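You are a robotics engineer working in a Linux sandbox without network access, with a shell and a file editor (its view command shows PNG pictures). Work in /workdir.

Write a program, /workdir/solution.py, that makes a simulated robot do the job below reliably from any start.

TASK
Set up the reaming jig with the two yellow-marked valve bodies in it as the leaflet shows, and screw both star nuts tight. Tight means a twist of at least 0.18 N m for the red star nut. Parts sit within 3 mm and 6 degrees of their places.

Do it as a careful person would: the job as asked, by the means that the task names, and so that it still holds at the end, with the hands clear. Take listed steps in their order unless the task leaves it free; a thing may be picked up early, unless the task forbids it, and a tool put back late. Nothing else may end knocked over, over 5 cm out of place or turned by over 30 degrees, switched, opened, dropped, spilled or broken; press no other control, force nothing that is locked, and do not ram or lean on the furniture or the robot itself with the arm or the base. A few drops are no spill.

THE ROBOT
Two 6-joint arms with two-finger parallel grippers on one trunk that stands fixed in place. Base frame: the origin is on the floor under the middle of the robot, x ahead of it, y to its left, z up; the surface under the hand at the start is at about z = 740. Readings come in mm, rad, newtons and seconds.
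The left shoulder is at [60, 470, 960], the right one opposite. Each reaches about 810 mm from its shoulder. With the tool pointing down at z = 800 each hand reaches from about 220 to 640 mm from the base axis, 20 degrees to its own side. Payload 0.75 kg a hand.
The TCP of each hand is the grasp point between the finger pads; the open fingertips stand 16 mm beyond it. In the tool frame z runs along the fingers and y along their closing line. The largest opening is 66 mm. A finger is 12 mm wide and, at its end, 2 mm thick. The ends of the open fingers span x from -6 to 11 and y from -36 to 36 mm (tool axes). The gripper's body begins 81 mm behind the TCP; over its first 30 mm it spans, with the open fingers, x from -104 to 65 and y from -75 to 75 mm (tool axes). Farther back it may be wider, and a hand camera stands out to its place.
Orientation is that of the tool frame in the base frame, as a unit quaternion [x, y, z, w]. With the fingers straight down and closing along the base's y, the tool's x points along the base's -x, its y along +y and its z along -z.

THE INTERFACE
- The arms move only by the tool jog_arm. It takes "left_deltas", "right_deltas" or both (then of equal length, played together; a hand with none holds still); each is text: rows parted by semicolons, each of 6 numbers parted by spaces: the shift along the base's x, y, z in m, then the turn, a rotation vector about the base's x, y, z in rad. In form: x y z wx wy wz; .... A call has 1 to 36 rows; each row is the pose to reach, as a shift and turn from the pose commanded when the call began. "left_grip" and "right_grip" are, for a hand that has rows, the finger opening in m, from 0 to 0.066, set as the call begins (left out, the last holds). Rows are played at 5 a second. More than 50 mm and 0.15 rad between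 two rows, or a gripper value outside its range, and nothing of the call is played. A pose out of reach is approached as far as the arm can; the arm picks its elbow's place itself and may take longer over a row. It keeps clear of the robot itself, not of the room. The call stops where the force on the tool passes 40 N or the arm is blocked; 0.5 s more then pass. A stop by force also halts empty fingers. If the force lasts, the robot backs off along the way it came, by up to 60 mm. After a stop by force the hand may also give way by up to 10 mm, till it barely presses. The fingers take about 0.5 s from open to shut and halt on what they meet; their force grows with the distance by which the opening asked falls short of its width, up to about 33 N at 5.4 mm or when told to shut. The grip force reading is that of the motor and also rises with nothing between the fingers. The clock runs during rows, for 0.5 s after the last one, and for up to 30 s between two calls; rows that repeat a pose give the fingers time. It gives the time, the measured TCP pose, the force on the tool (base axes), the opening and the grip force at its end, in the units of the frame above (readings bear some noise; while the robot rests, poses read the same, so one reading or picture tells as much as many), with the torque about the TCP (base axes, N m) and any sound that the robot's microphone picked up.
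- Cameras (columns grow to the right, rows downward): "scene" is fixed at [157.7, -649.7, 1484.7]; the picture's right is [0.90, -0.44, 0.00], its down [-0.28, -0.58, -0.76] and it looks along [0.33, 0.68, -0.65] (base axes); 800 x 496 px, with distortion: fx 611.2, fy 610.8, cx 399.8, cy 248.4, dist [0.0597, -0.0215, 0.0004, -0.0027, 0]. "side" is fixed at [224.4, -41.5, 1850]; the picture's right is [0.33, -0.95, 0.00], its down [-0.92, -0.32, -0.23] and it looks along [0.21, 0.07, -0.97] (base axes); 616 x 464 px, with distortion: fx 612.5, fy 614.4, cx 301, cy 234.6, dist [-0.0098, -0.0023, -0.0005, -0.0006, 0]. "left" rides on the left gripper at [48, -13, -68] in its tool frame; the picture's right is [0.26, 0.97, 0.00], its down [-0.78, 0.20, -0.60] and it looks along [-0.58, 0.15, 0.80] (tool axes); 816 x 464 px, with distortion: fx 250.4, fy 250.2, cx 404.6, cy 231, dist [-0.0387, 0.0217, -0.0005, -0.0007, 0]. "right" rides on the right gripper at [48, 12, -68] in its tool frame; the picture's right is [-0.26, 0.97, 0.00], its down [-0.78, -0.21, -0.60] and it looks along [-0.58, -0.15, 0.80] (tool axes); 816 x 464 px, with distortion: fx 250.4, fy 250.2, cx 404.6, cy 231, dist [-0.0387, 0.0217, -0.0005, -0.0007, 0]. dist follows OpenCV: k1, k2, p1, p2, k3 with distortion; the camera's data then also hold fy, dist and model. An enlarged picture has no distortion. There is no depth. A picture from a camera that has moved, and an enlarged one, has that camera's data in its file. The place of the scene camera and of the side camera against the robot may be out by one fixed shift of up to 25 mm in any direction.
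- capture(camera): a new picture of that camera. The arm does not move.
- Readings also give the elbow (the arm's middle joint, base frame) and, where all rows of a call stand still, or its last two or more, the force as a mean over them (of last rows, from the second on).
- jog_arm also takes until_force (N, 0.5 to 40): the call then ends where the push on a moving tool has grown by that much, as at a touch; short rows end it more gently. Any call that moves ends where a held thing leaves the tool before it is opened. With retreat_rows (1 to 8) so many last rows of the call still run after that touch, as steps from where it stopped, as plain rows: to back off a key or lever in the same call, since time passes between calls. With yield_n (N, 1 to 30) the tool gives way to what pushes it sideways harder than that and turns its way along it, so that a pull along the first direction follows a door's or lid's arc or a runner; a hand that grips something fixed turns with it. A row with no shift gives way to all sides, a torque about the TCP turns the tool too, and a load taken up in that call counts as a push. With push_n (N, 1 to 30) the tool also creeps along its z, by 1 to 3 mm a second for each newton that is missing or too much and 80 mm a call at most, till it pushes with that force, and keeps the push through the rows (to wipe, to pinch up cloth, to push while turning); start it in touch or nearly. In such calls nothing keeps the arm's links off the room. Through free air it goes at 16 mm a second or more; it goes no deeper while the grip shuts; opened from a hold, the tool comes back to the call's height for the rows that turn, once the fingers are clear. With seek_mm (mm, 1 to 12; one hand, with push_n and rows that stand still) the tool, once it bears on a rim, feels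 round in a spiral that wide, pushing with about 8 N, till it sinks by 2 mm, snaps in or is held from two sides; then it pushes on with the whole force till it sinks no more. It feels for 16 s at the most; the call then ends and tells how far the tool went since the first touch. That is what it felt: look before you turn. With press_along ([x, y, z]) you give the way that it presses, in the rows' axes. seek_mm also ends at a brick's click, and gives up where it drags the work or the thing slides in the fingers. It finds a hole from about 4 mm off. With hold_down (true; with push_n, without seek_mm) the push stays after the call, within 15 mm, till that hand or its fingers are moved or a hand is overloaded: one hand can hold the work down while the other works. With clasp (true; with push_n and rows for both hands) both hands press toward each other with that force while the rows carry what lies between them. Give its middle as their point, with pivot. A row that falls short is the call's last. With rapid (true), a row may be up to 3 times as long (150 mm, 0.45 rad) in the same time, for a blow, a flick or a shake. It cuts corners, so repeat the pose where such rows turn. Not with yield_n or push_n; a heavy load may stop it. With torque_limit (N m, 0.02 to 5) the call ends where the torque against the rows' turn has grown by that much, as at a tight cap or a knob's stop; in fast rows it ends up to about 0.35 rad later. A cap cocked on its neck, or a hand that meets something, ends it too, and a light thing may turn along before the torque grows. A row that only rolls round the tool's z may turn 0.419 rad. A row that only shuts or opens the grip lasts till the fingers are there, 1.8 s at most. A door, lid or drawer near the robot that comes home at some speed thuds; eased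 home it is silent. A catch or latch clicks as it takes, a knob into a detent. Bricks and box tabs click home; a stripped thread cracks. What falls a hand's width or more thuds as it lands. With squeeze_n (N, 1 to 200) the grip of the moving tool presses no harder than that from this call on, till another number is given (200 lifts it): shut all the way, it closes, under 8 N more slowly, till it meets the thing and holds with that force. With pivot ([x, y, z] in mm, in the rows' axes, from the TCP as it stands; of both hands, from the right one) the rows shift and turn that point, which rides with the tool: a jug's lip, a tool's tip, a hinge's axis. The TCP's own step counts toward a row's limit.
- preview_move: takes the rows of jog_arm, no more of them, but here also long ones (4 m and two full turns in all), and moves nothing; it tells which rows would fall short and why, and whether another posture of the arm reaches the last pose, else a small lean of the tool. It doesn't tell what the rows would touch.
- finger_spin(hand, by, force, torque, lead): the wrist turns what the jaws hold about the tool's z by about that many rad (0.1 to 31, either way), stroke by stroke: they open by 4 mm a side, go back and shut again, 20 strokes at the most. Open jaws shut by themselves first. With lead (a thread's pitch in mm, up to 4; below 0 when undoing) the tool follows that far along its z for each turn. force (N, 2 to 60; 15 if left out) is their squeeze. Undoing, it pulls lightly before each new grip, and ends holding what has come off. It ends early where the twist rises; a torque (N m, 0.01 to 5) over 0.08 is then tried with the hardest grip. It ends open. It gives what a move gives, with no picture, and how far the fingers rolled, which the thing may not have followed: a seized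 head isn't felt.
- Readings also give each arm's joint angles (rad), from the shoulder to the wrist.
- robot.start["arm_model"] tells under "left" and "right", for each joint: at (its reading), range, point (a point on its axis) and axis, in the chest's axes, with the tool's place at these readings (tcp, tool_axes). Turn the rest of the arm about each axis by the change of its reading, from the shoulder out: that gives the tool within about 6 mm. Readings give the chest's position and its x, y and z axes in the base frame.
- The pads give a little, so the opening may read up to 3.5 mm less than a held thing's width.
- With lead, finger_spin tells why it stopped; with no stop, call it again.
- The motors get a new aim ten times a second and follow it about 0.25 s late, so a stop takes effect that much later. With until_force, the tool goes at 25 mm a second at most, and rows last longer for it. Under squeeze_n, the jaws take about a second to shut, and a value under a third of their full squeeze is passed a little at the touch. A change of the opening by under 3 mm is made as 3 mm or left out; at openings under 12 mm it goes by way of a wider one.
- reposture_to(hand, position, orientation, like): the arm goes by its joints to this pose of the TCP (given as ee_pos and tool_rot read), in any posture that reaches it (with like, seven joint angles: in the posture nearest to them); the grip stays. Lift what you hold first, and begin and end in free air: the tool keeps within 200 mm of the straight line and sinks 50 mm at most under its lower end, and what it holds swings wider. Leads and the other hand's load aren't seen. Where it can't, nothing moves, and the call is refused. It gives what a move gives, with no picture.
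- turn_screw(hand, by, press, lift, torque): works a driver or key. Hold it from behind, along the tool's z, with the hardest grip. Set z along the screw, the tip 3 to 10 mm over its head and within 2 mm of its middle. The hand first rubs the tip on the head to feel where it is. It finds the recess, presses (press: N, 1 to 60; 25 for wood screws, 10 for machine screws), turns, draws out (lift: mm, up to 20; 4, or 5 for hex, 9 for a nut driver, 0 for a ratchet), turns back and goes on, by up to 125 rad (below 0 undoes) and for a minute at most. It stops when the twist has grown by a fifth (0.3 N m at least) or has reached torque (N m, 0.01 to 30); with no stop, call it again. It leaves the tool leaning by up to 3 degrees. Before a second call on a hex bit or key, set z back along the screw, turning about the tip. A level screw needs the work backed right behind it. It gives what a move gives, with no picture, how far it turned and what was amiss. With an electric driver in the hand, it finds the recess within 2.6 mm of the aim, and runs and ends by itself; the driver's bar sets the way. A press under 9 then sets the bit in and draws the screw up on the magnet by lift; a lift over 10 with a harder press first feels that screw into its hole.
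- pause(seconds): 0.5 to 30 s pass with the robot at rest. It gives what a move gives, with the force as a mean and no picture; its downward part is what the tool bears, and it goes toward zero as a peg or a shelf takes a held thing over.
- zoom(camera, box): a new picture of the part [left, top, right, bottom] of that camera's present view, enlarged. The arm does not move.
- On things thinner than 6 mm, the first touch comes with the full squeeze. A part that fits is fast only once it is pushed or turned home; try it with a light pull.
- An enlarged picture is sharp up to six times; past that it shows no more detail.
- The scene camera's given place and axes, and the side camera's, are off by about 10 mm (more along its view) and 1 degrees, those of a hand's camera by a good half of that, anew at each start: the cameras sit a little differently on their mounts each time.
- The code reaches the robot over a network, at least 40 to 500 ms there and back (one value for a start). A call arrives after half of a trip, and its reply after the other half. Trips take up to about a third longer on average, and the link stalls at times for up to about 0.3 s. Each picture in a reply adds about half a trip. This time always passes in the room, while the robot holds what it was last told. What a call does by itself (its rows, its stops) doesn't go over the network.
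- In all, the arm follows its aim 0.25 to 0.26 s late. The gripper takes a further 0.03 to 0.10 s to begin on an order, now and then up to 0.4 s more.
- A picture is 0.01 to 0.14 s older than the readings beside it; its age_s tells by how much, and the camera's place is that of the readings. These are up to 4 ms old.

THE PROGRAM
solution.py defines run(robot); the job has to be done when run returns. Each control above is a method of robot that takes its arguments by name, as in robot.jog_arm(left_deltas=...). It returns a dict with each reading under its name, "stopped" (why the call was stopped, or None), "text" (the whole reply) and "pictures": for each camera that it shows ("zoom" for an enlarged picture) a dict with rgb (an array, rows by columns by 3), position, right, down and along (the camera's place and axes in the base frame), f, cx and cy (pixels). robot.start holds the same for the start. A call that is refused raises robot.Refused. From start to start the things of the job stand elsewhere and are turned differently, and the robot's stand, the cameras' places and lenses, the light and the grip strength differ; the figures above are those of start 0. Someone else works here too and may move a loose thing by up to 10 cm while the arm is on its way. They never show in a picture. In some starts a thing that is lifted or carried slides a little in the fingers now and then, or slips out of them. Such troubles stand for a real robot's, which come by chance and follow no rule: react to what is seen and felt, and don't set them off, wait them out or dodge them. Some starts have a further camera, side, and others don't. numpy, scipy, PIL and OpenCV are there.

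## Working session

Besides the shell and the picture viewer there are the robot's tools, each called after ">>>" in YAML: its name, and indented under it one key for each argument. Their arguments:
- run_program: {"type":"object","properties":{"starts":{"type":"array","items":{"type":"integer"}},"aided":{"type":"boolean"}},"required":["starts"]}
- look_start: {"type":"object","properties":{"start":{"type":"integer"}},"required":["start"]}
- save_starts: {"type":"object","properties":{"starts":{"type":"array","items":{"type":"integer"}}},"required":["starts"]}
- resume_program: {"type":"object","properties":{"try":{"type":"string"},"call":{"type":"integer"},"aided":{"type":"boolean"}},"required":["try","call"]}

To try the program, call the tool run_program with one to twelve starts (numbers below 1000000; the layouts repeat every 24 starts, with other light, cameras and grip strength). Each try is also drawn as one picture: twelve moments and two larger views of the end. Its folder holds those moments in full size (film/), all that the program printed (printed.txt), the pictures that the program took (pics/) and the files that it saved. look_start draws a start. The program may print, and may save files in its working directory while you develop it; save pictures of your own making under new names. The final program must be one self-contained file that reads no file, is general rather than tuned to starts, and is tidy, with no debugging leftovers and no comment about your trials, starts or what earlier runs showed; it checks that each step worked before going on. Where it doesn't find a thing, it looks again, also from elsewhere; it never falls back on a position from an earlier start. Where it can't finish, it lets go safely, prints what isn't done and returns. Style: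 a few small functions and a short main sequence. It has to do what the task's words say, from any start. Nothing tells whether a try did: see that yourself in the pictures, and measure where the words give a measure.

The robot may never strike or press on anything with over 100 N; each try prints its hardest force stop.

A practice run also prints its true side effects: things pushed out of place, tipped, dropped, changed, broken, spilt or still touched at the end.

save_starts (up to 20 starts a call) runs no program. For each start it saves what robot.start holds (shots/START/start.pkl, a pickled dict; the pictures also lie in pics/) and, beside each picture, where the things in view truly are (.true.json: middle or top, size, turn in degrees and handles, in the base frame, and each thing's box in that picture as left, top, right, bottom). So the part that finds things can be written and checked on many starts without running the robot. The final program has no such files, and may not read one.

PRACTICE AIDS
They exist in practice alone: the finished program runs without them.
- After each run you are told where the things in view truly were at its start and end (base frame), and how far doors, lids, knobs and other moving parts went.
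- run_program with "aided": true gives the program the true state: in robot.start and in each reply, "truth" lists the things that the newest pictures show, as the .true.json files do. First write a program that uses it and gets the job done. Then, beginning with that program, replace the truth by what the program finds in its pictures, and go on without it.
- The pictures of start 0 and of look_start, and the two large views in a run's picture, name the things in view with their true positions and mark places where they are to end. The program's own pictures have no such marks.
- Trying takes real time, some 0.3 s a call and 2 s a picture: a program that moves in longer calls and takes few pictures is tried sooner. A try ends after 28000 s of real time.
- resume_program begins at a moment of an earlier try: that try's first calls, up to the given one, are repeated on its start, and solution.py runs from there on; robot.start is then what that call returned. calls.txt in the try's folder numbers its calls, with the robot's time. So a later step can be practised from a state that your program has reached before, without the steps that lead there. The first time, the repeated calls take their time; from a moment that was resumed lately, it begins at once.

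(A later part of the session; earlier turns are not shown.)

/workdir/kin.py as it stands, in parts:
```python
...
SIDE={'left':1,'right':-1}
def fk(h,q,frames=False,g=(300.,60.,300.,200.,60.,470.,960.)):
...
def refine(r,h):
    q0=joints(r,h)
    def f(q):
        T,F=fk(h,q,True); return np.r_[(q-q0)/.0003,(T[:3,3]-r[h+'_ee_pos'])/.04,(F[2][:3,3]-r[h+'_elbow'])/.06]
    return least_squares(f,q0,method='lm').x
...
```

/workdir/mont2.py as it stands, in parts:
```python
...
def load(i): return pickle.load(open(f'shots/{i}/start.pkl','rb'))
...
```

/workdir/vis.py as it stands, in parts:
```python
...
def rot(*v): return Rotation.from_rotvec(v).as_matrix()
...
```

>>> run_program:
  starts: [0,3,9,17]

```text
start 0: the program ran to its end; ended at 320 s after 238 calls; force stops 0; side effects: none; picture: runs/006_start0/film.png
truly, at the start (base frame, mm): black vee block middle [440.0, 266.0, 753.0], turned -36.0 degrees; black vee block middle [339.0, 455.0, 753.0], turned -50.0 degrees; black vee block middle [586.0, 361.0, 753.0], turned -173.0 degrees; black vee block middle [396.0, 320.0, 753.0], turned -159.0 degrees; black vee block middle [584.0, 189.0, 753.0], turned -132.0 degrees; black vee block middle [559.0, 239.0, 753.0], turned -32.0 degrees; blue bridge plate middle [321.0, 114.0, 746.0], turned 66.0 degrees; yellow-marked valve body middle [676.0, -318.0, 765.0], turned -8.0 degrees; guide pillar middle [510.0, 345.0, 789.0], turned -90.0 degrees; knurled guide bush middle [519.0, -195.0, 751.0], turned 137.0 degrees; thick brass washer middle [404.0, -147.0, 744.0], turned 130.0 degrees; yellow-marked valve body middle [589.0, -61.0, 765.0], turned -95.0 degrees; guide pillar middle [510.0, 295.0, 789.0], turned -90.0 degrees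; knurled guide bush middle [349.0, -209.0, 751.0], turned 164.0 degrees; thick brass washer middle [326.0, -117.0, 744.0], turned 162.0 degrees; red star nut middle [409.0, -257.0, 750.0], turned 25.0 degrees
truly, at the end (base frame, mm): black vee block middle [440.0, 266.0, 753.0], turned -36.0 degrees; black vee block middle [339.0, 455.0, 753.0], turned -50.0 degrees; black vee block middle [586.0, 361.0, 753.0], turned -173.0 degrees; black vee block middle [396.0, 320.0, 753.0], turned -159.0 degrees; black vee block middle [584.0, 189.0, 753.0], turned -132.0 degrees; black vee block middle [559.0, 239.0, 753.0], turned -32.0 degrees; blue bridge plate middle [321.0, 114.0, 746.0], turned 66.0 degrees; yellow-marked valve body middle [676.0, -318.0, 765.0], turned -8.0 degrees; guide pillar middle [510.0, 345.0, 789.0], turned -90.0 degrees; knurled guide bush middle [519.0, -195.0, 751.0], turned 137.0 degrees; thick brass washer middle [404.0, -147.0, 744.0], turned 130.0 degrees; yellow-marked valve body middle [589.0, -61.0, 765.0], turned -95.0 degrees; guide pillar middle [510.0, 295.0, 789.0], turned -90.0 degrees; knurled guide bush middle [349.0, -209.0, 751.0], turned 164.0 degrees; thick brass washer middle [326.0, -117.0, 744.0], turned 162.0 degrees; red star nut middle [409.0, -257.0, 750.0], turned 25.0 degrees
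sync 1.6 [ 0.0021  0.0146 -0.0021  0.0024  0.0051 -0.0004]
sync 2.4 [ 0.0038  0.0145  0.0007  0.0002  0.0044 -0.0004]
id 122.49873781204224
id 238.51025223731995
unreachable left [ 400.   60. 1000.] None
cal 316.10263442993164
unreachable right [ 400.  -20. 1000.] None
cal 393.9713137149811

start 3: the program ran to its end; ended at 310 s after 238 calls; force stops 0; side effects: none; picture: runs/006_start3/film.png
truly, at the start (base frame, mm): black vee block middle [558.0, 127.0, 753.0], turned 141.0 degrees; black vee block middle [480.0, 413.0, 753.0], turned -133.0 degrees; black vee block middle [393.0, 347.0, 753.0], turned 140.0 degrees; black vee block middle [299.0, 192.0, 753.0], turned 51.0 degrees; black vee block middle [320.0, 438.0, 753.0], turned 49.0 degrees; black vee block middle [419.0, 228.0, 753.0], turned 152.0 degrees; blue bridge plate middle [314.0, 11.0, 746.0], turned 113.0 degrees; yellow-marked valve body middle [462.0, -202.0, 765.0], turned 91.0 degrees; guide pillar middle [570.0, 312.0, 789.0], turned -100.0 degrees; knurled guide bush middle [460.0, -331.0, 751.0], turned -101.0 degrees; thick brass washer middle [567.0, 13.0, 744.0], turned -174.0 degrees; yellow-marked valve body middle [697.0, -163.0, 765.0], turned 118.0 degrees; guide pillar middle [561.0, 263.0, 789.0], turned -100.0 degrees; knurled guide bush middle [542.0, -231.0, 751.0], turned -71.0 degrees; thick brass washer middle [342.0, -342.0, 744.0], turned 8.0 degrees; red star nut middle [389.0, -356.0, 750.0], turned 84.0 degrees
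truly, at the end (base frame, mm): black vee block middle [558.0, 127.0, 753.0], turned 141.0 degrees; black vee block middle [480.0, 413.0, 753.0], turned -133.0 degrees; black vee block middle [393.0, 347.0, 753.0], turned 140.0 degrees; black vee block middle [299.0, 192.0, 753.0], turned 51.0 degrees; black vee block middle [320.0, 438.0, 753.0], turned 49.0 degrees; black vee block middle [419.0, 228.0, 753.0], turned 152.0 degrees; blue bridge plate middle [314.0, 11.0, 746.0], turned 113.0 degrees; yellow-marked valve body middle [462.0, -202.0, 765.0], turned 91.0 degrees; guide pillar middle [570.0, 312.0, 789.0], turned -100.0 degrees; knurled guide bush middle [460.0, -331.0, 751.0], turned -101.0 degrees; thick brass washer middle [567.0, 13.0, 744.0], turned -174.0 degrees; yellow-marked valve body middle [697.0, -163.0, 765.0], turned 118.0 degrees; guide pillar middle [561.0, 263.0, 789.0], turned -100.0 degrees; knurled guide bush middle [542.0, -231.0, 751.0], turned -71.0 degrees; thick brass washer middle [342.0, -342.0, 744.0], turned 8.0 degrees; red star nut middle [389.0, -356.0, 750.0], turned 84.0 degrees
sync 1.9 [ 0.0014  0.0142 -0.0005 -0.0021  0.0006 -0.0024]
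sync 2.0 [ 0.0042  0.0149  0.0011 -0.0052  0.0019  0.0036]
id 119.84445238113403
id 233.8178791999817
unreachable left [ 400.   60. 1000.] None
cal 306.37473607063293
unreachable right [ 400.  -20. 1000.] None
cal 377.82359051704407

start 9: the program ran to its end; ended at 319 s after 238 calls; force stops 0; side effects: none; picture: runs/006_start9/film.png
truly, at the start (base frame, mm): black vee block middle [586.0, 166.0, 753.0], turned -105.0 degrees; black vee block middle [370.0, -12.0, 753.0], turned 21.0 degrees; black vee block middle [425.0, 228.0, 753.0], turned 63.0 degrees; black vee block middle [490.0, 215.0, 753.0], turned 96.0 degrees; black vee block middle [278.0, 166.0, 753.0], turned -156.0 degrees; black vee block middle [427.0, 183.0, 753.0], turned -24.0 degrees; blue bridge plate middle [295.0, -26.0, 746.0], turned 86.0 degrees; yellow-marked valve body middle [604.0, -74.0, 765.0], turned -71.0 degrees; guide pillar middle [523.0, 336.0, 789.0], turned -116.0 degrees; knurled guide bush middle [562.0, -228.0, 751.0], turned 54.0 degrees; thick brass washer middle [455.0, -351.0, 744.0], turned -87.0 degrees; yellow-marked valve body middle [572.0, -364.0, 765.0], turned -43.0 degrees; guide pillar middle [501.0, 291.0, 789.0], turned -116.0 degrees; knurled guide bush middle [280.0, -347.0, 751.0], turned 168.0 degrees; thick brass washer middle [318.0, -227.0, 744.0], turned -24.0 degrees; red star nut middle [421.0, -279.0, 750.0], turned 60.0 degrees
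truly, at the end (base frame, mm): black vee block middle [586.0, 166.0, 753.0], turned -105.0 degrees; black vee block middle [370.0, -12.0, 753.0], turned 21.0 degrees; black vee block middle [425.0, 228.0, 753.0], turned 63.0 degrees; black vee block middle [490.0, 215.0, 753.0], turned 96.0 degrees; black vee block middle [278.0, 166.0, 753.0], turned -156.0 degrees; black vee block middle [427.0, 183.0, 753.0], turned -24.0 degrees; blue bridge plate middle [295.0, -26.0, 746.0], turned 86.0 degrees; yellow-marked valve body middle [604.0, -74.0, 765.0], turned -71.0 degrees; guide pillar middle [523.0, 336.0, 789.0], turned -116.0 degrees; knurled guide bush middle [562.0, -228.0, 751.0], turned 54.0 degrees; thick brass washer middle [455.0, -351.0, 744.0], turned -87.0 degrees; yellow-marked valve body middle [572.0, -364.0, 765.0], turned -43.0 degrees; guide pillar middle [501.0, 291.0, 789.0], turned -116.0 degrees; knurled guide bush middle [280.0, -347.0, 751.0], turned 168.0 degrees; thick brass washer middle [318.0, -227.0, 744.0], turned -24.0 degrees; red star nut middle [421.0, -279.0, 750.0], turned 60.0 degrees
sync 1.7 [ 0.0016  0.0157 -0.0004  0.002   0.0034 -0.0024]
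sync 1.9000000000000001 [0.0046 0.0159 0.0005 0.     0.002  0.0046]
id 122.5807797908783
id 231.37643265724182
unreachable left [ 400.   60. 1000.] None
cal 306.053275346756
unreachable right [ 400.  -20. 1000.] None
cal 372.49790501594543

start 17: the program ran to its end; ended at 319 s after 238 calls; force stops 0; side effects: none; picture: runs/006_start17/film.png
truly, at the start (base frame, mm): black vee block middle [387.0, 438.0, 753.0], turned -6.0 degrees; black vee block middle [352.0, 322.0, 753.0], turned 145.0 degrees; black vee block middle [360.0, 369.0, 753.0], turned -153.0 degrees; black vee block middle [289.0, 274.0, 753.0], turned -177.0 degrees; black vee block middle [619.0, 444.0, 753.0], turned 162.0 degrees; black vee block middle [285.0, 509.0, 753.0], turned 46.0 degrees; blue bridge plate middle [578.0, 114.0, 746.0], turned -87.0 degrees; yellow-marked valve body middle [414.0, -193.0, 765.0], turned 131.0 degrees; guide pillar middle [474.0, 361.0, 789.0], turned -70.0 degrees; knurled guide bush middle [272.0, -86.0, 751.0], turned 141.0 degrees; thick brass washer middle [329.0, -105.0, 744.0], turned -78.0 degrees; yellow-marked valve body middle [605.0, -258.0, 765.0], turned -9.0 degrees; guide pillar middle [491.0, 314.0, 789.0], turned -70.0 degrees; knurled guide bush middle [315.0, -361.0, 751.0], turned -148.0 degrees; thick brass washer middle [316.0, -209.0, 744.0], turned -126.0 degrees; red star nut middle [334.0, -272.0, 750.0], turned -104.0 degrees
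truly, at the end (base frame, mm): black vee block middle [387.0, 438.0, 753.0], turned -6.0 degrees; black vee block middle [352.0, 322.0, 753.0], turned 145.0 degrees; black vee block middle [360.0, 369.0, 753.0], turned -153.0 degrees; black vee block middle [289.0, 274.0, 753.0], turned -177.0 degrees; black vee block middle [619.0, 444.0, 753.0], turned 162.0 degrees; black vee block middle [285.0, 509.0, 753.0], turned 46.0 degrees; blue bridge plate middle [578.0, 114.0, 746.0], turned -87.0 degrees; yellow-marked valve body middle [414.0, -193.0, 765.0], turned 131.0 degrees; guide pillar middle [474.0, 361.0, 789.0], turned -70.0 degrees; knurled guide bush middle [272.0, -86.0, 751.0], turned 141.0 degrees; thick brass washer middle [329.0, -105.0, 744.0], turned -78.0 degrees; yellow-marked valve body middle [605.0, -258.0, 765.0], turned -9.0 degrees; guide pillar middle [491.0, 314.0, 789.0], turned -70.0 degrees; knurled guide bush middle [315.0, -361.0, 751.0], turned -148.0 degrees; thick brass washer middle [316.0, -209.0, 744.0], turned -126.0 degrees; red star nut middle [334.0, -272.0, 750.0], turned -104.0 degrees
sync 1.7 [-0.0018  0.0153 -0.0003  0.0004  0.0028 -0.0034]
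sync 2.3 [ 0.0016  0.0177 -0.0026  0.0021  0.0039 -0.0004]
id 125.87493109703064
id 242.36566638946533
unreachable left [ 400.   60. 1000.] None
cal 316.7469289302826
unreachable right [ 400.  -20. 1000.] None
cal 383.65596532821655
```

```bash
cd /workdir; cat > fric.py <<'E'
from kin import *
import pickle,sys
np.set_printoptions(precision=1,suppress=True,linewidth=200)
for run in sys.argv[1:]:
    L=pickle.load(open(f'runs/{run}/log.pkl','rb'))['log']
    for h in SIDE:
        M=[l for l in L if l['kind'] in('move','sync') and l['hand']==h]
        Q=np.array([refine(l['r'],h) for l in M]); A=np.array([l['aim'] for l in M]); E=(A-Q)*1000; dQ=np.diff(Q,axis=0,prepend=Q[:1])*1000
        tag=np.array([l.get('tag','') for l in M])
        idx=np.where((tag=='id')|(tag=='hold'))[0]
        for g in np.split(idx,3):
            s=''
            for j in range(6):
                p=E[g,j][dQ[g,j]>2.5]; m=E[g,j][dQ[g,j]<-2.5]
                s+=' | %5.1f(%.1f) %5.1f(%.1f)'%(p.mean(),p.std(),m.mean(),m.std()) if len(p) and len(m) else ' | ---'
            print(run[4:],h[0],s)
        if run==sys.argv[1] and h=='left':
            dA=np.diff(A,axis=0,prepend=A[:1])*1000
            for i in idx[:28]: print(M[i]['n'],dA[i],dQ[i],E[i])
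E
python3 fric.py 006_start0 006_start3 006_start9 006_start17
```

```text
start0 l  |   3.1(1.5)  -1.7(1.1) | -12.8(4.9) -37.7(3.5) |   0.0(5.1)  -9.1(6.4) |   3.8(1.8)  -2.0(1.9) |   1.4(3.5)  -6.7(3.6) |   3.1(1.6)  -2.0(2.2)
start0 l  |   2.2(1.0)  -1.6(1.9) |  -9.0(4.6) -44.7(0.0) |  -7.2(7.9) -14.2(4.9) |   2.5(2.5)  -3.9(2.8) |  -0.0(4.7)  -6.5(7.6) |   5.1(3.7)  -0.3(2.5)
start0 l  |   2.9(3.4)  -1.3(0.7) |  -1.6(1.8) -23.9(1.6) |   0.2(3.2) -15.7(3.9) |   1.4(2.4)  -3.2(2.3) |   2.8(3.2)  -4.6(3.6) |   5.3(5.8)   0.2(4.6)
1 [-18.   24.    4.8  12.  -45.  -12. ] [-21.   27.8  -7.    8.3 -27.4  -8. ] [ -1.5 -17.7   1.    4.  -12.5  -2.7]
1 [  2.4 -24.  -36.   45.   22.5 -45. ] [  0.4   0.3 -24.9  42.3   9.6 -46. ] [  0.5 -42.  -10.1   6.7   0.4  -1.7]
2 [-18.    3.2  -9.6 -12.  -45.   -6. ] [-14.9  -0.  -12.5  -6.9 -35.7  -3. ] [ -2.7 -38.8  -7.2   1.5  -8.9  -4.7]
4 [ -4.8  -3.2  36.  -22.5  45.   -6. ] [ -6.7  -6.3  33.7 -20.4  31.7  -7. ] [ -0.8 -35.7  -4.9  -0.6   4.4  -3.7]
2 [ -4.8  24.    9.6 -22.5  12.    6. ] [ -5.   -1.1   7.8 -20.   15.9   0. ] [ -0.6 -10.6  -3.1  -3.1   0.6   2.3]
2 [ 18.   -6.4   4.8 -22.5  22.5  45. ] [ 15.8   1.   -1.  -20.8  22.7  43. ] [  1.6 -18.    2.7  -4.8   0.4   4.3]
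3 [0. 0. 0. 0. 0. 0.] [-0.  -0.1  1.  -0.   0.2  0. ] [  1.6 -17.9   1.7  -4.8   0.2   4.3]
2 [ -2.4 -12.  -36.   12.   12.   45. ] [  0.    0.7 -25.5   1.   15.3  49. ] [ -0.8 -30.6  -8.7   6.2  -3.1   0.3]
4 [  2.4  12.   36.    6.   22.5 -45. ] [ -0.3  -0.7  17.3   8.7  24.6 -40. ] [  1.9 -17.8  10.    3.5  -5.2  -4.7]
4 [  4.8  -3.2   4.8  45.  -22.5 -45. ] [  5.5  -1.   22.   45.  -27.3 -49. ] [  1.2 -20.1  -7.2   3.5  -0.4  -0.7]
4 [  2.4 -24.  -18.   12.  -22.5  12. ] [ -0.4  -2.3 -14.5  13.1 -17.    9. ] [  4.  -41.8 -10.8   2.4  -5.9   2.3]
1 [ 18. -24. -36. -45.  45.   6.] [ 17.8 -31.7 -21.3 -39.9  32.2   3. ] [  4.2 -34.1 -25.5  -2.7   6.9   5.3]
4 [ -9.  -24.    4.8  12.  -22.5  12. ] [ -1.6 -14.6 -14.9   5.   -9.1  16. ] [ -3.2 -43.5  -5.8   4.2  -6.5   1.3]
3 [0. 0. 0. 0. 0. 0.] [-0.7 -1.5 -0.1  1.  -1.6  0. ] [ -2.5 -41.9  -5.7   3.2  -5.    1.3]
4 [  4.8   3.2 -18.   45.  -45.    6. ] [ -0.4  -0.6 -16.9  46.7 -36.9   4. ] [  2.6 -38.1  -6.8   1.5 -13.1   3.3]
4 [  2.4  -3.2  -9.6 -45.   12.   -6. ] [  1.6  -0.2 -11.8 -39.3   1.6  -2. ] [  3.4 -41.1  -4.6  -4.2  -2.7  -0.7]
2 [  9.   -6.4  18.  -12.   22.5  -6. ] [  9.8  -2.2   2.2 -14.3  20.8  -4. ] [  2.6 -45.3  11.2  -1.8  -1.   -2.7]
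2 [  9.    3.2  -9.6 -45.   45.   12. ] [  5.9  -4.7   3.2 -44.3  38.7   7. ] [  5.7 -37.4  -1.6  -2.5   5.3   2.3]
1 [-18.    3.2  36.   45.    6.    6. ] [-12.5  -1.6  31.7  39.6   9.    2. ] [  0.2 -32.6   2.7   2.9   2.2   6.3]
2 [-18.   -3.2 -18.   45.   -6.    6. ] [-14.5  -0.8   0.3  40.4  -0.3   9. ] [ -3.3 -35.  -15.6   7.5  -3.5   3.3]
3 [0. 0. 0. 0. 0. 0.] [ 0.3 -0.9 -0.5  0.  -1.   0. ] [ -3.5 -34.  -15.1   7.5  -2.5   3.3]
2 [ -2.4  12.   -9.6 -45.  -22.5 -22.5] [ -2.5   0.8 -10.5 -35.  -19.8 -21. ] [ -3.4 -22.9 -14.2  -2.5  -5.2   1.8]
1 [ -2.4  -3.2  -4.8  12.  -12.   -6. ] [ -1.6  -0.6  -2.2   7.7 -11.1  -2. ] [ -4.2 -25.5 -16.8   1.8  -6.1  -2.2]
4 [ 18.   24.    4.8  45.  -22.5  45. ] [  9.6   6.4  -4.9  43.1 -23.8  39. ] [ 4.2 -7.9 -7.1  3.7 -4.8  3.8]
1 [  9.  -12.    4.8  -6.   12.  -22.5] [ 10.7  -0.2   0.6  -3.2   3.1 -20. ] [  2.5 -19.7  -2.9   0.9   4.1   1.3]
4 [-18.   -6.4  36.  -45.  -45.   22.5] [-13.9  -0.3  29.3 -40.1 -33.   18. ] [ -1.6 -25.8   3.8  -4.   -7.9   5.8]
4 [ -4.8 -12.   36.  -45.   -6.   45. ] [ -4.7  -1.9  39.2 -48.4 -11.6  49. ] [ -1.8 -36.    0.7  -0.5  -2.3   1.8]
3 [0. 0. 0. 0. 0. 0.] [-0.3 -0.4  1.8 -0.3 -0.6  0. ] [ -1.5 -35.6  -1.1  -0.3  -1.7   1.8]
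start0 r  |   2.8(2.1)  -3.0(1.5) | --- |  -0.1(5.6) -10.2(4.1) |   3.9(2.6)  -3.6(1.7) |   1.3(4.3)  -3.2(4.9) |   3.9(3.8)  -2.4(2.7)
start0 r  |   2.8(1.3)  -2.4(2.1) | -14.2(0.0) -41.5(4.8) |  -2.0(4.5) -13.2(7.2) |   4.2(3.0)  -3.8(3.2) |  -2.8(3.4)  -6.3(3.3) |   3.3(2.9)  -1.2(3.3)
start0 r  |   3.6(1.8)  -3.4(1.3) |  -4.6(3.0) -24.4(1.4) |  -3.1(4.8) -11.4(3.4) |   3.9(2.3)  -5.6(1.7) |   4.7(3.1)  -5.0(4.3) |   5.5(3.1)  -0.4(4.4)
start3 l  |   3.2(1.2)  -0.3(2.0) | -13.7(5.7) -36.4(2.1) |  -3.9(7.3) -15.0(6.5) |   3.7(2.7)  -3.1(3.7) |   0.9(5.2)  -3.1(7.1) |   3.0(2.6)  -0.9(1.6)
start3 l  |   0.3(2.4)  -1.4(2.2) | -10.9(3.7) -32.9(1.6) |  -8.0(5.2) -11.9(5.3) |   4.3(2.4)  -2.4(4.2) |   3.9(5.6)  -5.5(3.6) |   3.2(4.2)  -0.1(4.1)
start3 l  |   2.5(2.5)  -0.6(0.9) |  -4.6(2.7) -24.9(1.4) |   1.0(2.7) -13.1(1.9) |   2.1(2.2)  -2.6(2.6) |   3.6(3.0)  -2.0(3.1) |   4.9(4.5)   1.2(2.8)
start3 r  |   2.4(0.4)  -2.5(1.1) | -12.0(2.9) -34.2(0.8) |   2.8(4.1)  -4.2(7.3) |   3.6(1.7)  -2.5(2.4) |  -2.6(3.4)  -5.0(3.9) |   2.3(2.2)  -2.7(2.2)
start3 r  |   2.3(1.6)  -3.9(1.3) | -13.3(0.8) -45.0(1.5) |  -1.3(8.0)  -5.4(9.6) |   3.7(2.6)  -3.8(2.9) |  -2.7(4.3)  -6.9(6.2) |   4.1(3.0)   0.3(3.6)
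start3 r  |  -0.6(1.5)  -4.8(1.9) |  -3.9(3.0) -22.1(4.9) |   3.2(3.8) -12.2(3.0) |   3.6(1.6)  -3.9(2.5) |   2.8(2.9)  -8.0(1.2) |   0.7(2.5)  -1.9(3.2)
start9 l  |   1.6(0.8)  -1.5(1.8) | -12.0(7.8) -36.9(2.2) |  -3.4(6.9)  -6.3(8.4) |   4.3(2.1)  -3.7(2.4) |   4.3(4.3)  -5.0(6.9) |   3.2(2.3)  -1.8(2.7)
start9 l  |   0.7(1.7)  -2.0(1.9) |  -8.4(3.9) -34.8(4.3) |  -5.5(5.5) -13.1(6.4) |   2.1(3.1)  -3.4(3.1) |   0.6(5.5)  -5.4(5.4) |   5.2(2.4)  -2.1(3.8)
start9 l  |   2.0(4.0)  -1.8(1.3) |  -3.3(1.2) -23.8(3.4) |  -4.2(4.4) -15.2(2.4) |   2.7(2.2)  -3.9(1.6) |   6.1(3.8)  -1.9(2.8) |   5.9(3.2)  -1.7(5.0)
start9 r  |   2.8(1.3)  -2.0(1.4) | --- |  -1.4(3.5)  -2.1(10.7) |   3.2(1.7)  -3.1(2.0) |  -0.5(6.5)  -6.1(4.9) |   5.8(2.1)  -4.0(2.1)
start9 r  |   2.9(2.5)  -2.2(1.7) | -11.0(1.0) -41.8(5.2) |   6.0(8.6)  -9.2(7.5) |   5.2(2.9)  -4.0(2.7) |  -2.1(4.7) -11.9(5.8) |   3.6(3.2)  -1.7(4.1)
start9 r  |  -0.1(2.6)  -2.7(3.4) |  -3.8(1.7) -23.7(0.4) |   2.8(3.3) -12.5(4.1) |   3.0(1.6)  -3.0(2.6) |   4.4(4.7)  -5.1(3.0) |   2.7(2.7)  -2.0(5.2)
start17 l  |   1.5(1.2)  -2.0(0.9) |  -9.1(2.6) -36.4(2.8) |   0.4(3.6) -13.1(4.3) |   5.8(1.8)  -2.5(2.4) |   2.9(3.1)  -3.7(3.0) |   3.0(2.6)  -1.5(1.9)
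start17 l  |   1.6(2.0)  -1.1(1.0) |  -7.0(2.4) -39.4(1.7) |  -3.5(4.8) -15.4(4.7) |   2.2(4.0)  -2.8(2.5) |   1.7(3.0)  -3.7(4.0) |   4.6(3.5)  -3.0(1.9)
start17 l  |   1.3(2.2)  -2.3(0.8) |  -3.4(1.5) -24.1(1.0) |  -0.6(3.5) -15.0(2.2) |   3.2(3.2)  -2.8(2.0) |   3.1(2.7)  -2.6(2.6) |   5.8(3.5)  -1.0(3.9)
start17 r  |   2.9(1.9)  -2.0(1.0) | --- |  -0.3(4.2)  -8.2(3.1) |   3.6(1.8)  -3.9(2.0) |   0.8(2.9)  -7.7(3.3) |   3.3(2.4)  -1.7(3.0)
start17 r  |   1.7(1.1)  -3.1(0.9) |  -9.5(2.5) -40.6(5.6) |   2.1(3.8) -10.9(6.7) |   4.0(2.9)  -3.2(2.5) |  -2.8(4.8)  -9.0(4.4) |   1.7(2.9)  -1.5(2.2)
start17 r  |   3.6(2.5)  -2.7(1.2) |  -4.6(1.9) -25.0(3.0) |   2.4(2.0) -12.7(1.5) |   2.9(2.2)  -5.4(1.9) |   3.2(2.1)  -6.3(2.4) |   5.9(4.2)  -0.9(3.7)
```

```bash
cd /workdir; cat > fric2.py <<'E'
from kin import *
import pickle,sys
np.set_printoptions(precision=2,suppress=True,linewidth=200)
def jac(h,q):
    T=fk(h,q); J=[]
    for k in range(6):
        T2=fk(h,q+np.eye(6)[k]*1e-5); J.append(np.r_[(T2[:3,3]-T[:3,3])/1000,Rotation.from_matrix(T2[:3,:3]@T[:3,:3].T).as_rotvec()]/1e-5)
    return np.array(J).T
for run in sys.argv[1:]:
    L=pickle.load(open(f'runs/{run}/log.pkl','rb'))['log']
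    for h in SIDE:
        M=[l for l in L if l['kind'] in('move','sync') and l['hand']==h]
        Q=np.array([refine(l['r'],h) for l in M]); A=np.array([l['aim'] for l in M]); E=(A-Q)*1000
        tau=np.array([jac(h,q).T@np.r_[l['r'].get(h+'_mean force',l['r'][h+'_wrist_force']),l['r'][h+'_wrist_torque']] for l,q in zip(M,Q)])
        tag=np.array([l.get('tag','') for l in M]); idx=np.where((tag=='id')|(tag=='hold'))[0]
        for g in np.split(idx,3):
            s=''
            for j in range(6):
                c=np.polyfit(E[g,j],tau[g,j],1); s+=' | k %5.1f z %5.1f r %.2f sd %.2f'%(-c[0]*1000,-c[1]/c[0],np.corrcoef(E[g,j],tau[g,j])[0,1],np.std(tau[g,j]))
            print(run[4:],h[0],s)
E
python3 fric2.py 006_start0 006_start3
```

```text
start0 l  | k  19.3 z   0.5 r -0.25 sd 0.21 | k  28.6 z -21.3 r -0.37 sd 0.82 | k  89.2 z -10.1 r -0.56 sd 1.26 | k  11.2 z   0.7 r -0.46 sd 0.09 | k  87.8 z  -9.0 r -0.46 sd 0.92 | k   0.8 z   6.4 r -0.12 sd 0.02
start0 l  | k  46.9 z  -1.3 r -0.38 sd 0.35 | k  34.5 z -13.6 r -0.64 sd 0.72 | k  35.2 z  -4.3 r -0.36 sd 0.96 | k  -0.9 z  10.8 r 0.05 sd 0.08 | k  36.8 z  -4.4 r -0.33 sd 0.79 | k  -0.1 z -81.7 r 0.01 sd 0.03
start0 l  | k   8.8 z   4.4 r -0.15 sd 0.19 | k  31.4 z  -6.4 r -0.53 sd 0.51 | k 104.0 z  -7.0 r -0.82 sd 0.95 | k  -3.0 z -10.2 r 0.12 sd 0.08 | k  -0.4 z 155.4 r 0.00 sd 0.52 | k   1.7 z   2.4 r -0.35 sd 0.03
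start0 r  | k   0.8 z  96.4 r -0.01 sd 0.24 | k  22.1 z -12.3 r -0.47 sd 0.60 | k  65.3 z  -3.8 r -0.44 sd 0.96 | k   9.0 z   2.8 r -0.41 sd 0.10 | k  30.2 z   1.0 r -0.19 sd 0.83 | k   0.5 z -15.4 r -0.12 sd 0.02
start0 r  | k  -5.6 z  -3.9 r 0.06 sd 0.32 | k  45.5 z -19.0 r -0.56 sd 0.85 | k  70.7 z -10.9 r -0.62 sd 1.03 | k   3.2 z   3.9 r -0.21 sd 0.07 | k -26.8 z   5.1 r 0.15 sd 0.69 | k   0.1 z  45.5 r -0.02 sd 0.03
start0 r  | k   7.2 z  -5.7 r -0.15 sd 0.16 | k  31.1 z  -8.4 r -0.60 sd 0.45 | k 115.8 z  -5.5 r -0.76 sd 0.82 | k   8.4 z  -2.6 r -0.48 sd 0.09 | k  19.0 z   0.7 r -0.25 sd 0.44 | k   2.9 z   4.1 r -0.41 sd 0.03
start3 l  | k  22.3 z   2.3 r -0.25 sd 0.25 | k  12.5 z -10.7 r -0.14 sd 0.72 | k  30.8 z -21.5 r -0.25 sd 1.19 | k   9.7 z   0.8 r -0.45 sd 0.10 | k  61.6 z  -9.1 r -0.44 sd 0.88 | k   1.6 z   0.5 r -0.24 sd 0.02
start3 l  | k  49.1 z  -0.8 r -0.42 sd 0.31 | k  22.1 z -15.8 r -0.41 sd 0.59 | k  74.3 z -12.5 r -0.38 sd 1.11 | k   2.9 z  -1.1 r -0.15 sd 0.08 | k  38.2 z  -5.1 r -0.28 sd 0.88 | k   0.9 z   4.2 r -0.14 sd 0.03
start3 l  | k  -6.3 z   2.0 r 0.09 sd 0.18 | k  19.3 z  -0.8 r -0.41 sd 0.37 | k 114.5 z  -7.2 r -0.73 sd 0.97 | k  12.0 z   1.3 r -0.38 sd 0.11 | k  12.7 z  -3.6 r -0.10 sd 0.55 | k   1.0 z  14.9 r -0.14 sd 0.03
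start3 r  | k  23.0 z   4.5 r -0.27 sd 0.23 | k   0.1 z 804.4 r -0.00 sd 0.50 | k  67.6 z  -2.9 r -0.46 sd 1.21 | k   9.2 z   5.8 r -0.33 sd 0.10 | k  58.3 z  -3.1 r -0.20 sd 1.04 | k   2.9 z   2.1 r -0.40 sd 0.02
start3 r  | k  28.6 z  -0.3 r -0.29 sd 0.32 | k  23.0 z -11.6 r -0.43 sd 0.58 | k  31.1 z  -4.2 r -0.28 sd 0.94 | k   2.2 z   3.2 r -0.12 sd 0.08 | k  34.4 z -10.3 r -0.29 sd 0.71 | k   2.7 z   2.9 r -0.26 sd 0.04
start3 r  | k  12.8 z  -1.6 r -0.24 sd 0.15 | k  29.2 z  -7.8 r -0.53 sd 0.44 | k  73.9 z  -2.1 r -0.75 sd 0.74 | k  16.5 z  -0.3 r -0.65 sd 0.10 | k  15.9 z   3.6 r -0.23 sd 0.40 | k   2.9 z   0.3 r -0.25 sd 0.04
```

```bash
cd /workdir; cat > fric3.py <<'E'
from kin import *
import pickle,sys
np.set_printoptions(precision=1,suppress=True,linewidth=200)
def jac(h,q):
    T=fk(h,q); J=[]
    for k in range(6):
        T2=fk(h,q+np.eye(6)[k]*1e-5); J.append(np.r_[(T2[:3,3]-T[:3,3]),Rotation.from_matrix(T2[:3,:3]@T[:3,:3].T).as_rotvec()]/1e-5)
    return np.array(J).T
for run in sys.argv[1:]:
    L=pickle.load(open(f'runs/{run}/log.pkl','rb'))['log']
    for h in SIDE:
        M=[l for l in L if l['kind'] in('move','sync') and l['hand']==h]
        Q=np.array([refine(l['r'],h) for l in M]); A=np.array([l['aim'] for l in M]); N=np.array([l.get('n',0) for l in M])
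        tag=np.array([l.get('tag','') for l in M]); idx=np.where((tag=='id')|(tag=='hold'))[0]
        for g in np.split(idx,3):
            g=g[tag[g]=='id']
            J=jac(h,Q[g].mean(0)); a=-SIDE[h]*Q[g[0],0]; Rr=rot(0,0,-a); J=np.r_[Rr@J[:3],Rr@J[3:]]
            def res(x):
                c,d=x[:6]/1000,x[6:]/1000
                p=np.clip(Q[g-1],A[g]-c-d,A[g]-c+d)
                return (Q[g]-p)
            x=least_squares(lambda x:np.r_[res(x).ravel()*1000,(x-[0,-25,-6,0,-2,0,2,12,5,3,3,2])*.1],[0,-25,-6,0,-2,0,2,12,5,3,3,2.]).x
            r=res(x); C=r@J.T*[1,1,1,1000,1000,1000]
            print(run[4:],h[0],x,'|',r.std(0)*1000,'| cart',C.std(0),'n4',C[N[g]==4][:,:3].std(0),'n1',C[N[g]==1][:,:3].std(0))
E
python3 fric3.py 006_start0 006_start3 006_start9
```

```text
start0 l [  0.6 -26.1  -4.8   0.9  -2.7   0.7   2.7  14.    6.3   3.1   4.    2.6] | [1.2 2.7 5.7 1.9 3.4 1.9] | cart [0.9 0.7 1.3 1.9 3.5 2.3] n4 [0.7 0.6 1.6] n1 [0.9 0.8 0.9]
start0 l [  0.5 -25.9  -7.8  -0.4  -3.6   2.4   2.3  19.1   9.2   3.5   5.1   2.7] | [1.6 1.9 7.6 2.7 5.7 3.2] | cart [1.1 0.9 2.4 2.3 4.4 2.6] n4 [0.7 0.7 1.8] n1 [1.1 0.8 2.7]
start0 l [  0.5 -13.5  -7.   -1.   -0.9   2.8   2.7  10.8   8.7   2.5   4.2   3.4] | [2.3 1.3 2.6 2.1 3.2 4.6] | cart [0.9 0.7 0.7 1.8 3.7 3.4] n4 [0.4 0.2 0.6] n1 [0.7 0.8 0.7]
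start0 r [  0.3 -22.   -5.4   0.2  -1.4   0.4   3.6  16.1   5.5   3.8   3.2   3.4] | [1.7 1.4 4.2 2.2 4.4 2.9] | cart [0.7 0.7 1.2 2.3 3.6 2. ] n4 [0.8 0.8 1.3] n1 [0.7 0.6 0.4]
start0 r [  0.5 -26.2  -8.    0.2  -4.6   0.9   3.5  16.7   6.    4.    1.8   2.4] | [1.8 2.4 6.3 3.  3.4 3.1] | cart [1.1 0.9 2.  2.4 4.4 1.9] n4 [0.8 0.7 1.7] n1 [0.8 0.9 1.9]
start0 r [ -0.1 -14.6  -6.3  -0.9  -0.3   2.6   3.8  10.6   5.    4.7   5.1   3.3] | [1.3 2.  2.9 1.9 3.6 3.9] | cart [0.9 0.5 0.7 1.7 3.8 3. ] n4 [0.9 0.6 0.7] n1 [0.7 0.4 0.6]
start3 l [  1.2 -25.7  -8.   -0.   -1.8   0.9   2.3  12.    8.1   4.1   3.    2.1] | [1.8 2.3 6.2 2.4 5.3 2.2] | cart [0.8 1.  1.6 2.4 3.9 2.2] n4 [0.9 0.7 1.8] n1 [0.8 1.4 1.3]
start3 l [ -0.1 -22.4 -10.5   0.9   1.3   1.4   1.3  13.    3.4   3.3   7.2   1.8] | [2.3 2.9 5.  3.6 3.5 4.1] | cart [0.9 1.2 1.4 2.6 3.9 2.3] n4 [0.8 1.2 1.2] n1 [1.  1.1 1.6]
start3 l [  1.  -14.8  -6.3  -0.6   1.1   2.7   2.1  10.2   7.3   3.    3.4   2.4] | [1.8 1.5 2.  2.4 2.9 3.9] | cart [0.8 0.7 0.7 2.  3.6 2.4] n4 [0.3 0.6 0.3] n1 [0.7 0.6 0.7]
start3 r [  0.1 -22.9  -2.    0.4  -3.8  -0.2   2.9  13.3   6.1   3.2   2.1   2.5] | [1.  1.4 5.  2.1 3.2 2.1] | cart [0.9 0.6 1.3 2.1 3.5 2.1] n4 [0.9 0.3 1.2] n1 [0.8 0.7 1.3]
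start3 r [ -0.3 -27.9  -3.5  -0.3  -4.5   2.2   3.4  17.1   2.4   4.1   1.8   2.3] | [1.3 1.6 7.6 2.4 5.4 3.3] | cart [1.1 0.8 2.2 1.9 4.5 2.2] n4 [0.7 0.8 1.5] n1 [0.7 0.7 1.8]
start3 r [ -2.3 -12.9  -4.   -0.2  -2.6  -0.9   2.6   9.7   8.2   3.7   5.8   1.6] | [1.7 2.4 2.7 2.1 2.2 2.8] | cart [0.9 0.6 0.9 1.8 3.1 2.5] n4 [0.9 0.5 0.6] n1 [0.7 0.8 1.1]
start9 l [  0.1 -24.6  -4.2   0.4  -1.1   0.1   1.8  12.6   4.2   4.1   4.8   3.2] | [1.4 2.6 7.  2.2 5.5 2.5] | cart [0.9 0.8 1.7 2.2 4.  2. ] n4 [0.9 0.8 1.8] n1 [0.7 1.  0.9]
start9 l [  0.2 -21.8  -8.3  -0.9  -2.5   1.6   2.2  14.4   5.1   3.    3.1   3.7] | [2.  2.5 5.3 2.9 5.3 2.9] | cart [0.8 1.2 1.5 2.3 4.  2.7] n4 [0.6 0.5 0.9] n1 [0.7 1.5 1.7]
start9 l [  0.2 -13.4  -9.2  -0.6   1.6   2.    2.   10.6   6.2   3.5   4.3   5.4] | [2.6 1.7 2.4 1.8 2.8 2.9] | cart [0.8 0.9 0.7 1.5 2.9 2.4] n4 [0.9 1.1 0.7] n1 [0.9 0.7 0.8]
start9 r [  0.3 -24.7  -3.8   0.   -3.2   1.    2.7  13.5   4.3   3.1   4.2   5. ] | [1.4 3.  6.1 1.9 4.4 2. ] | cart [1.  0.6 1.7 1.9 4.5 2. ] n4 [0.4 0.8 1.4] n1 [1.1 0.5 1.9]
start9 r [  0.5 -27.8  -2.    0.8  -6.7   0.5   3.   16.8   9.2   5.    5.2   3. ] | [1.6 1.5 7.  2.5 5.1 3.5] | cart [1.2 0.9 2.5 2.2 5.4 2.5] n4 [1.3 0.6 2.4] n1 [1.1 0.9 1.9]
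start9 r [ -1.4 -13.9  -4.9   0.1  -0.4   0.2   2.2  10.6   7.6   3.1   4.8   2.6] | [2.6 1.6 3.1 2.1 3.9 3.8] | cart [0.8 0.8 0.9 1.9 2.8 2.7] n4 [0.8 0.6 0.5] n1 [0.8 1.  1.2]
```

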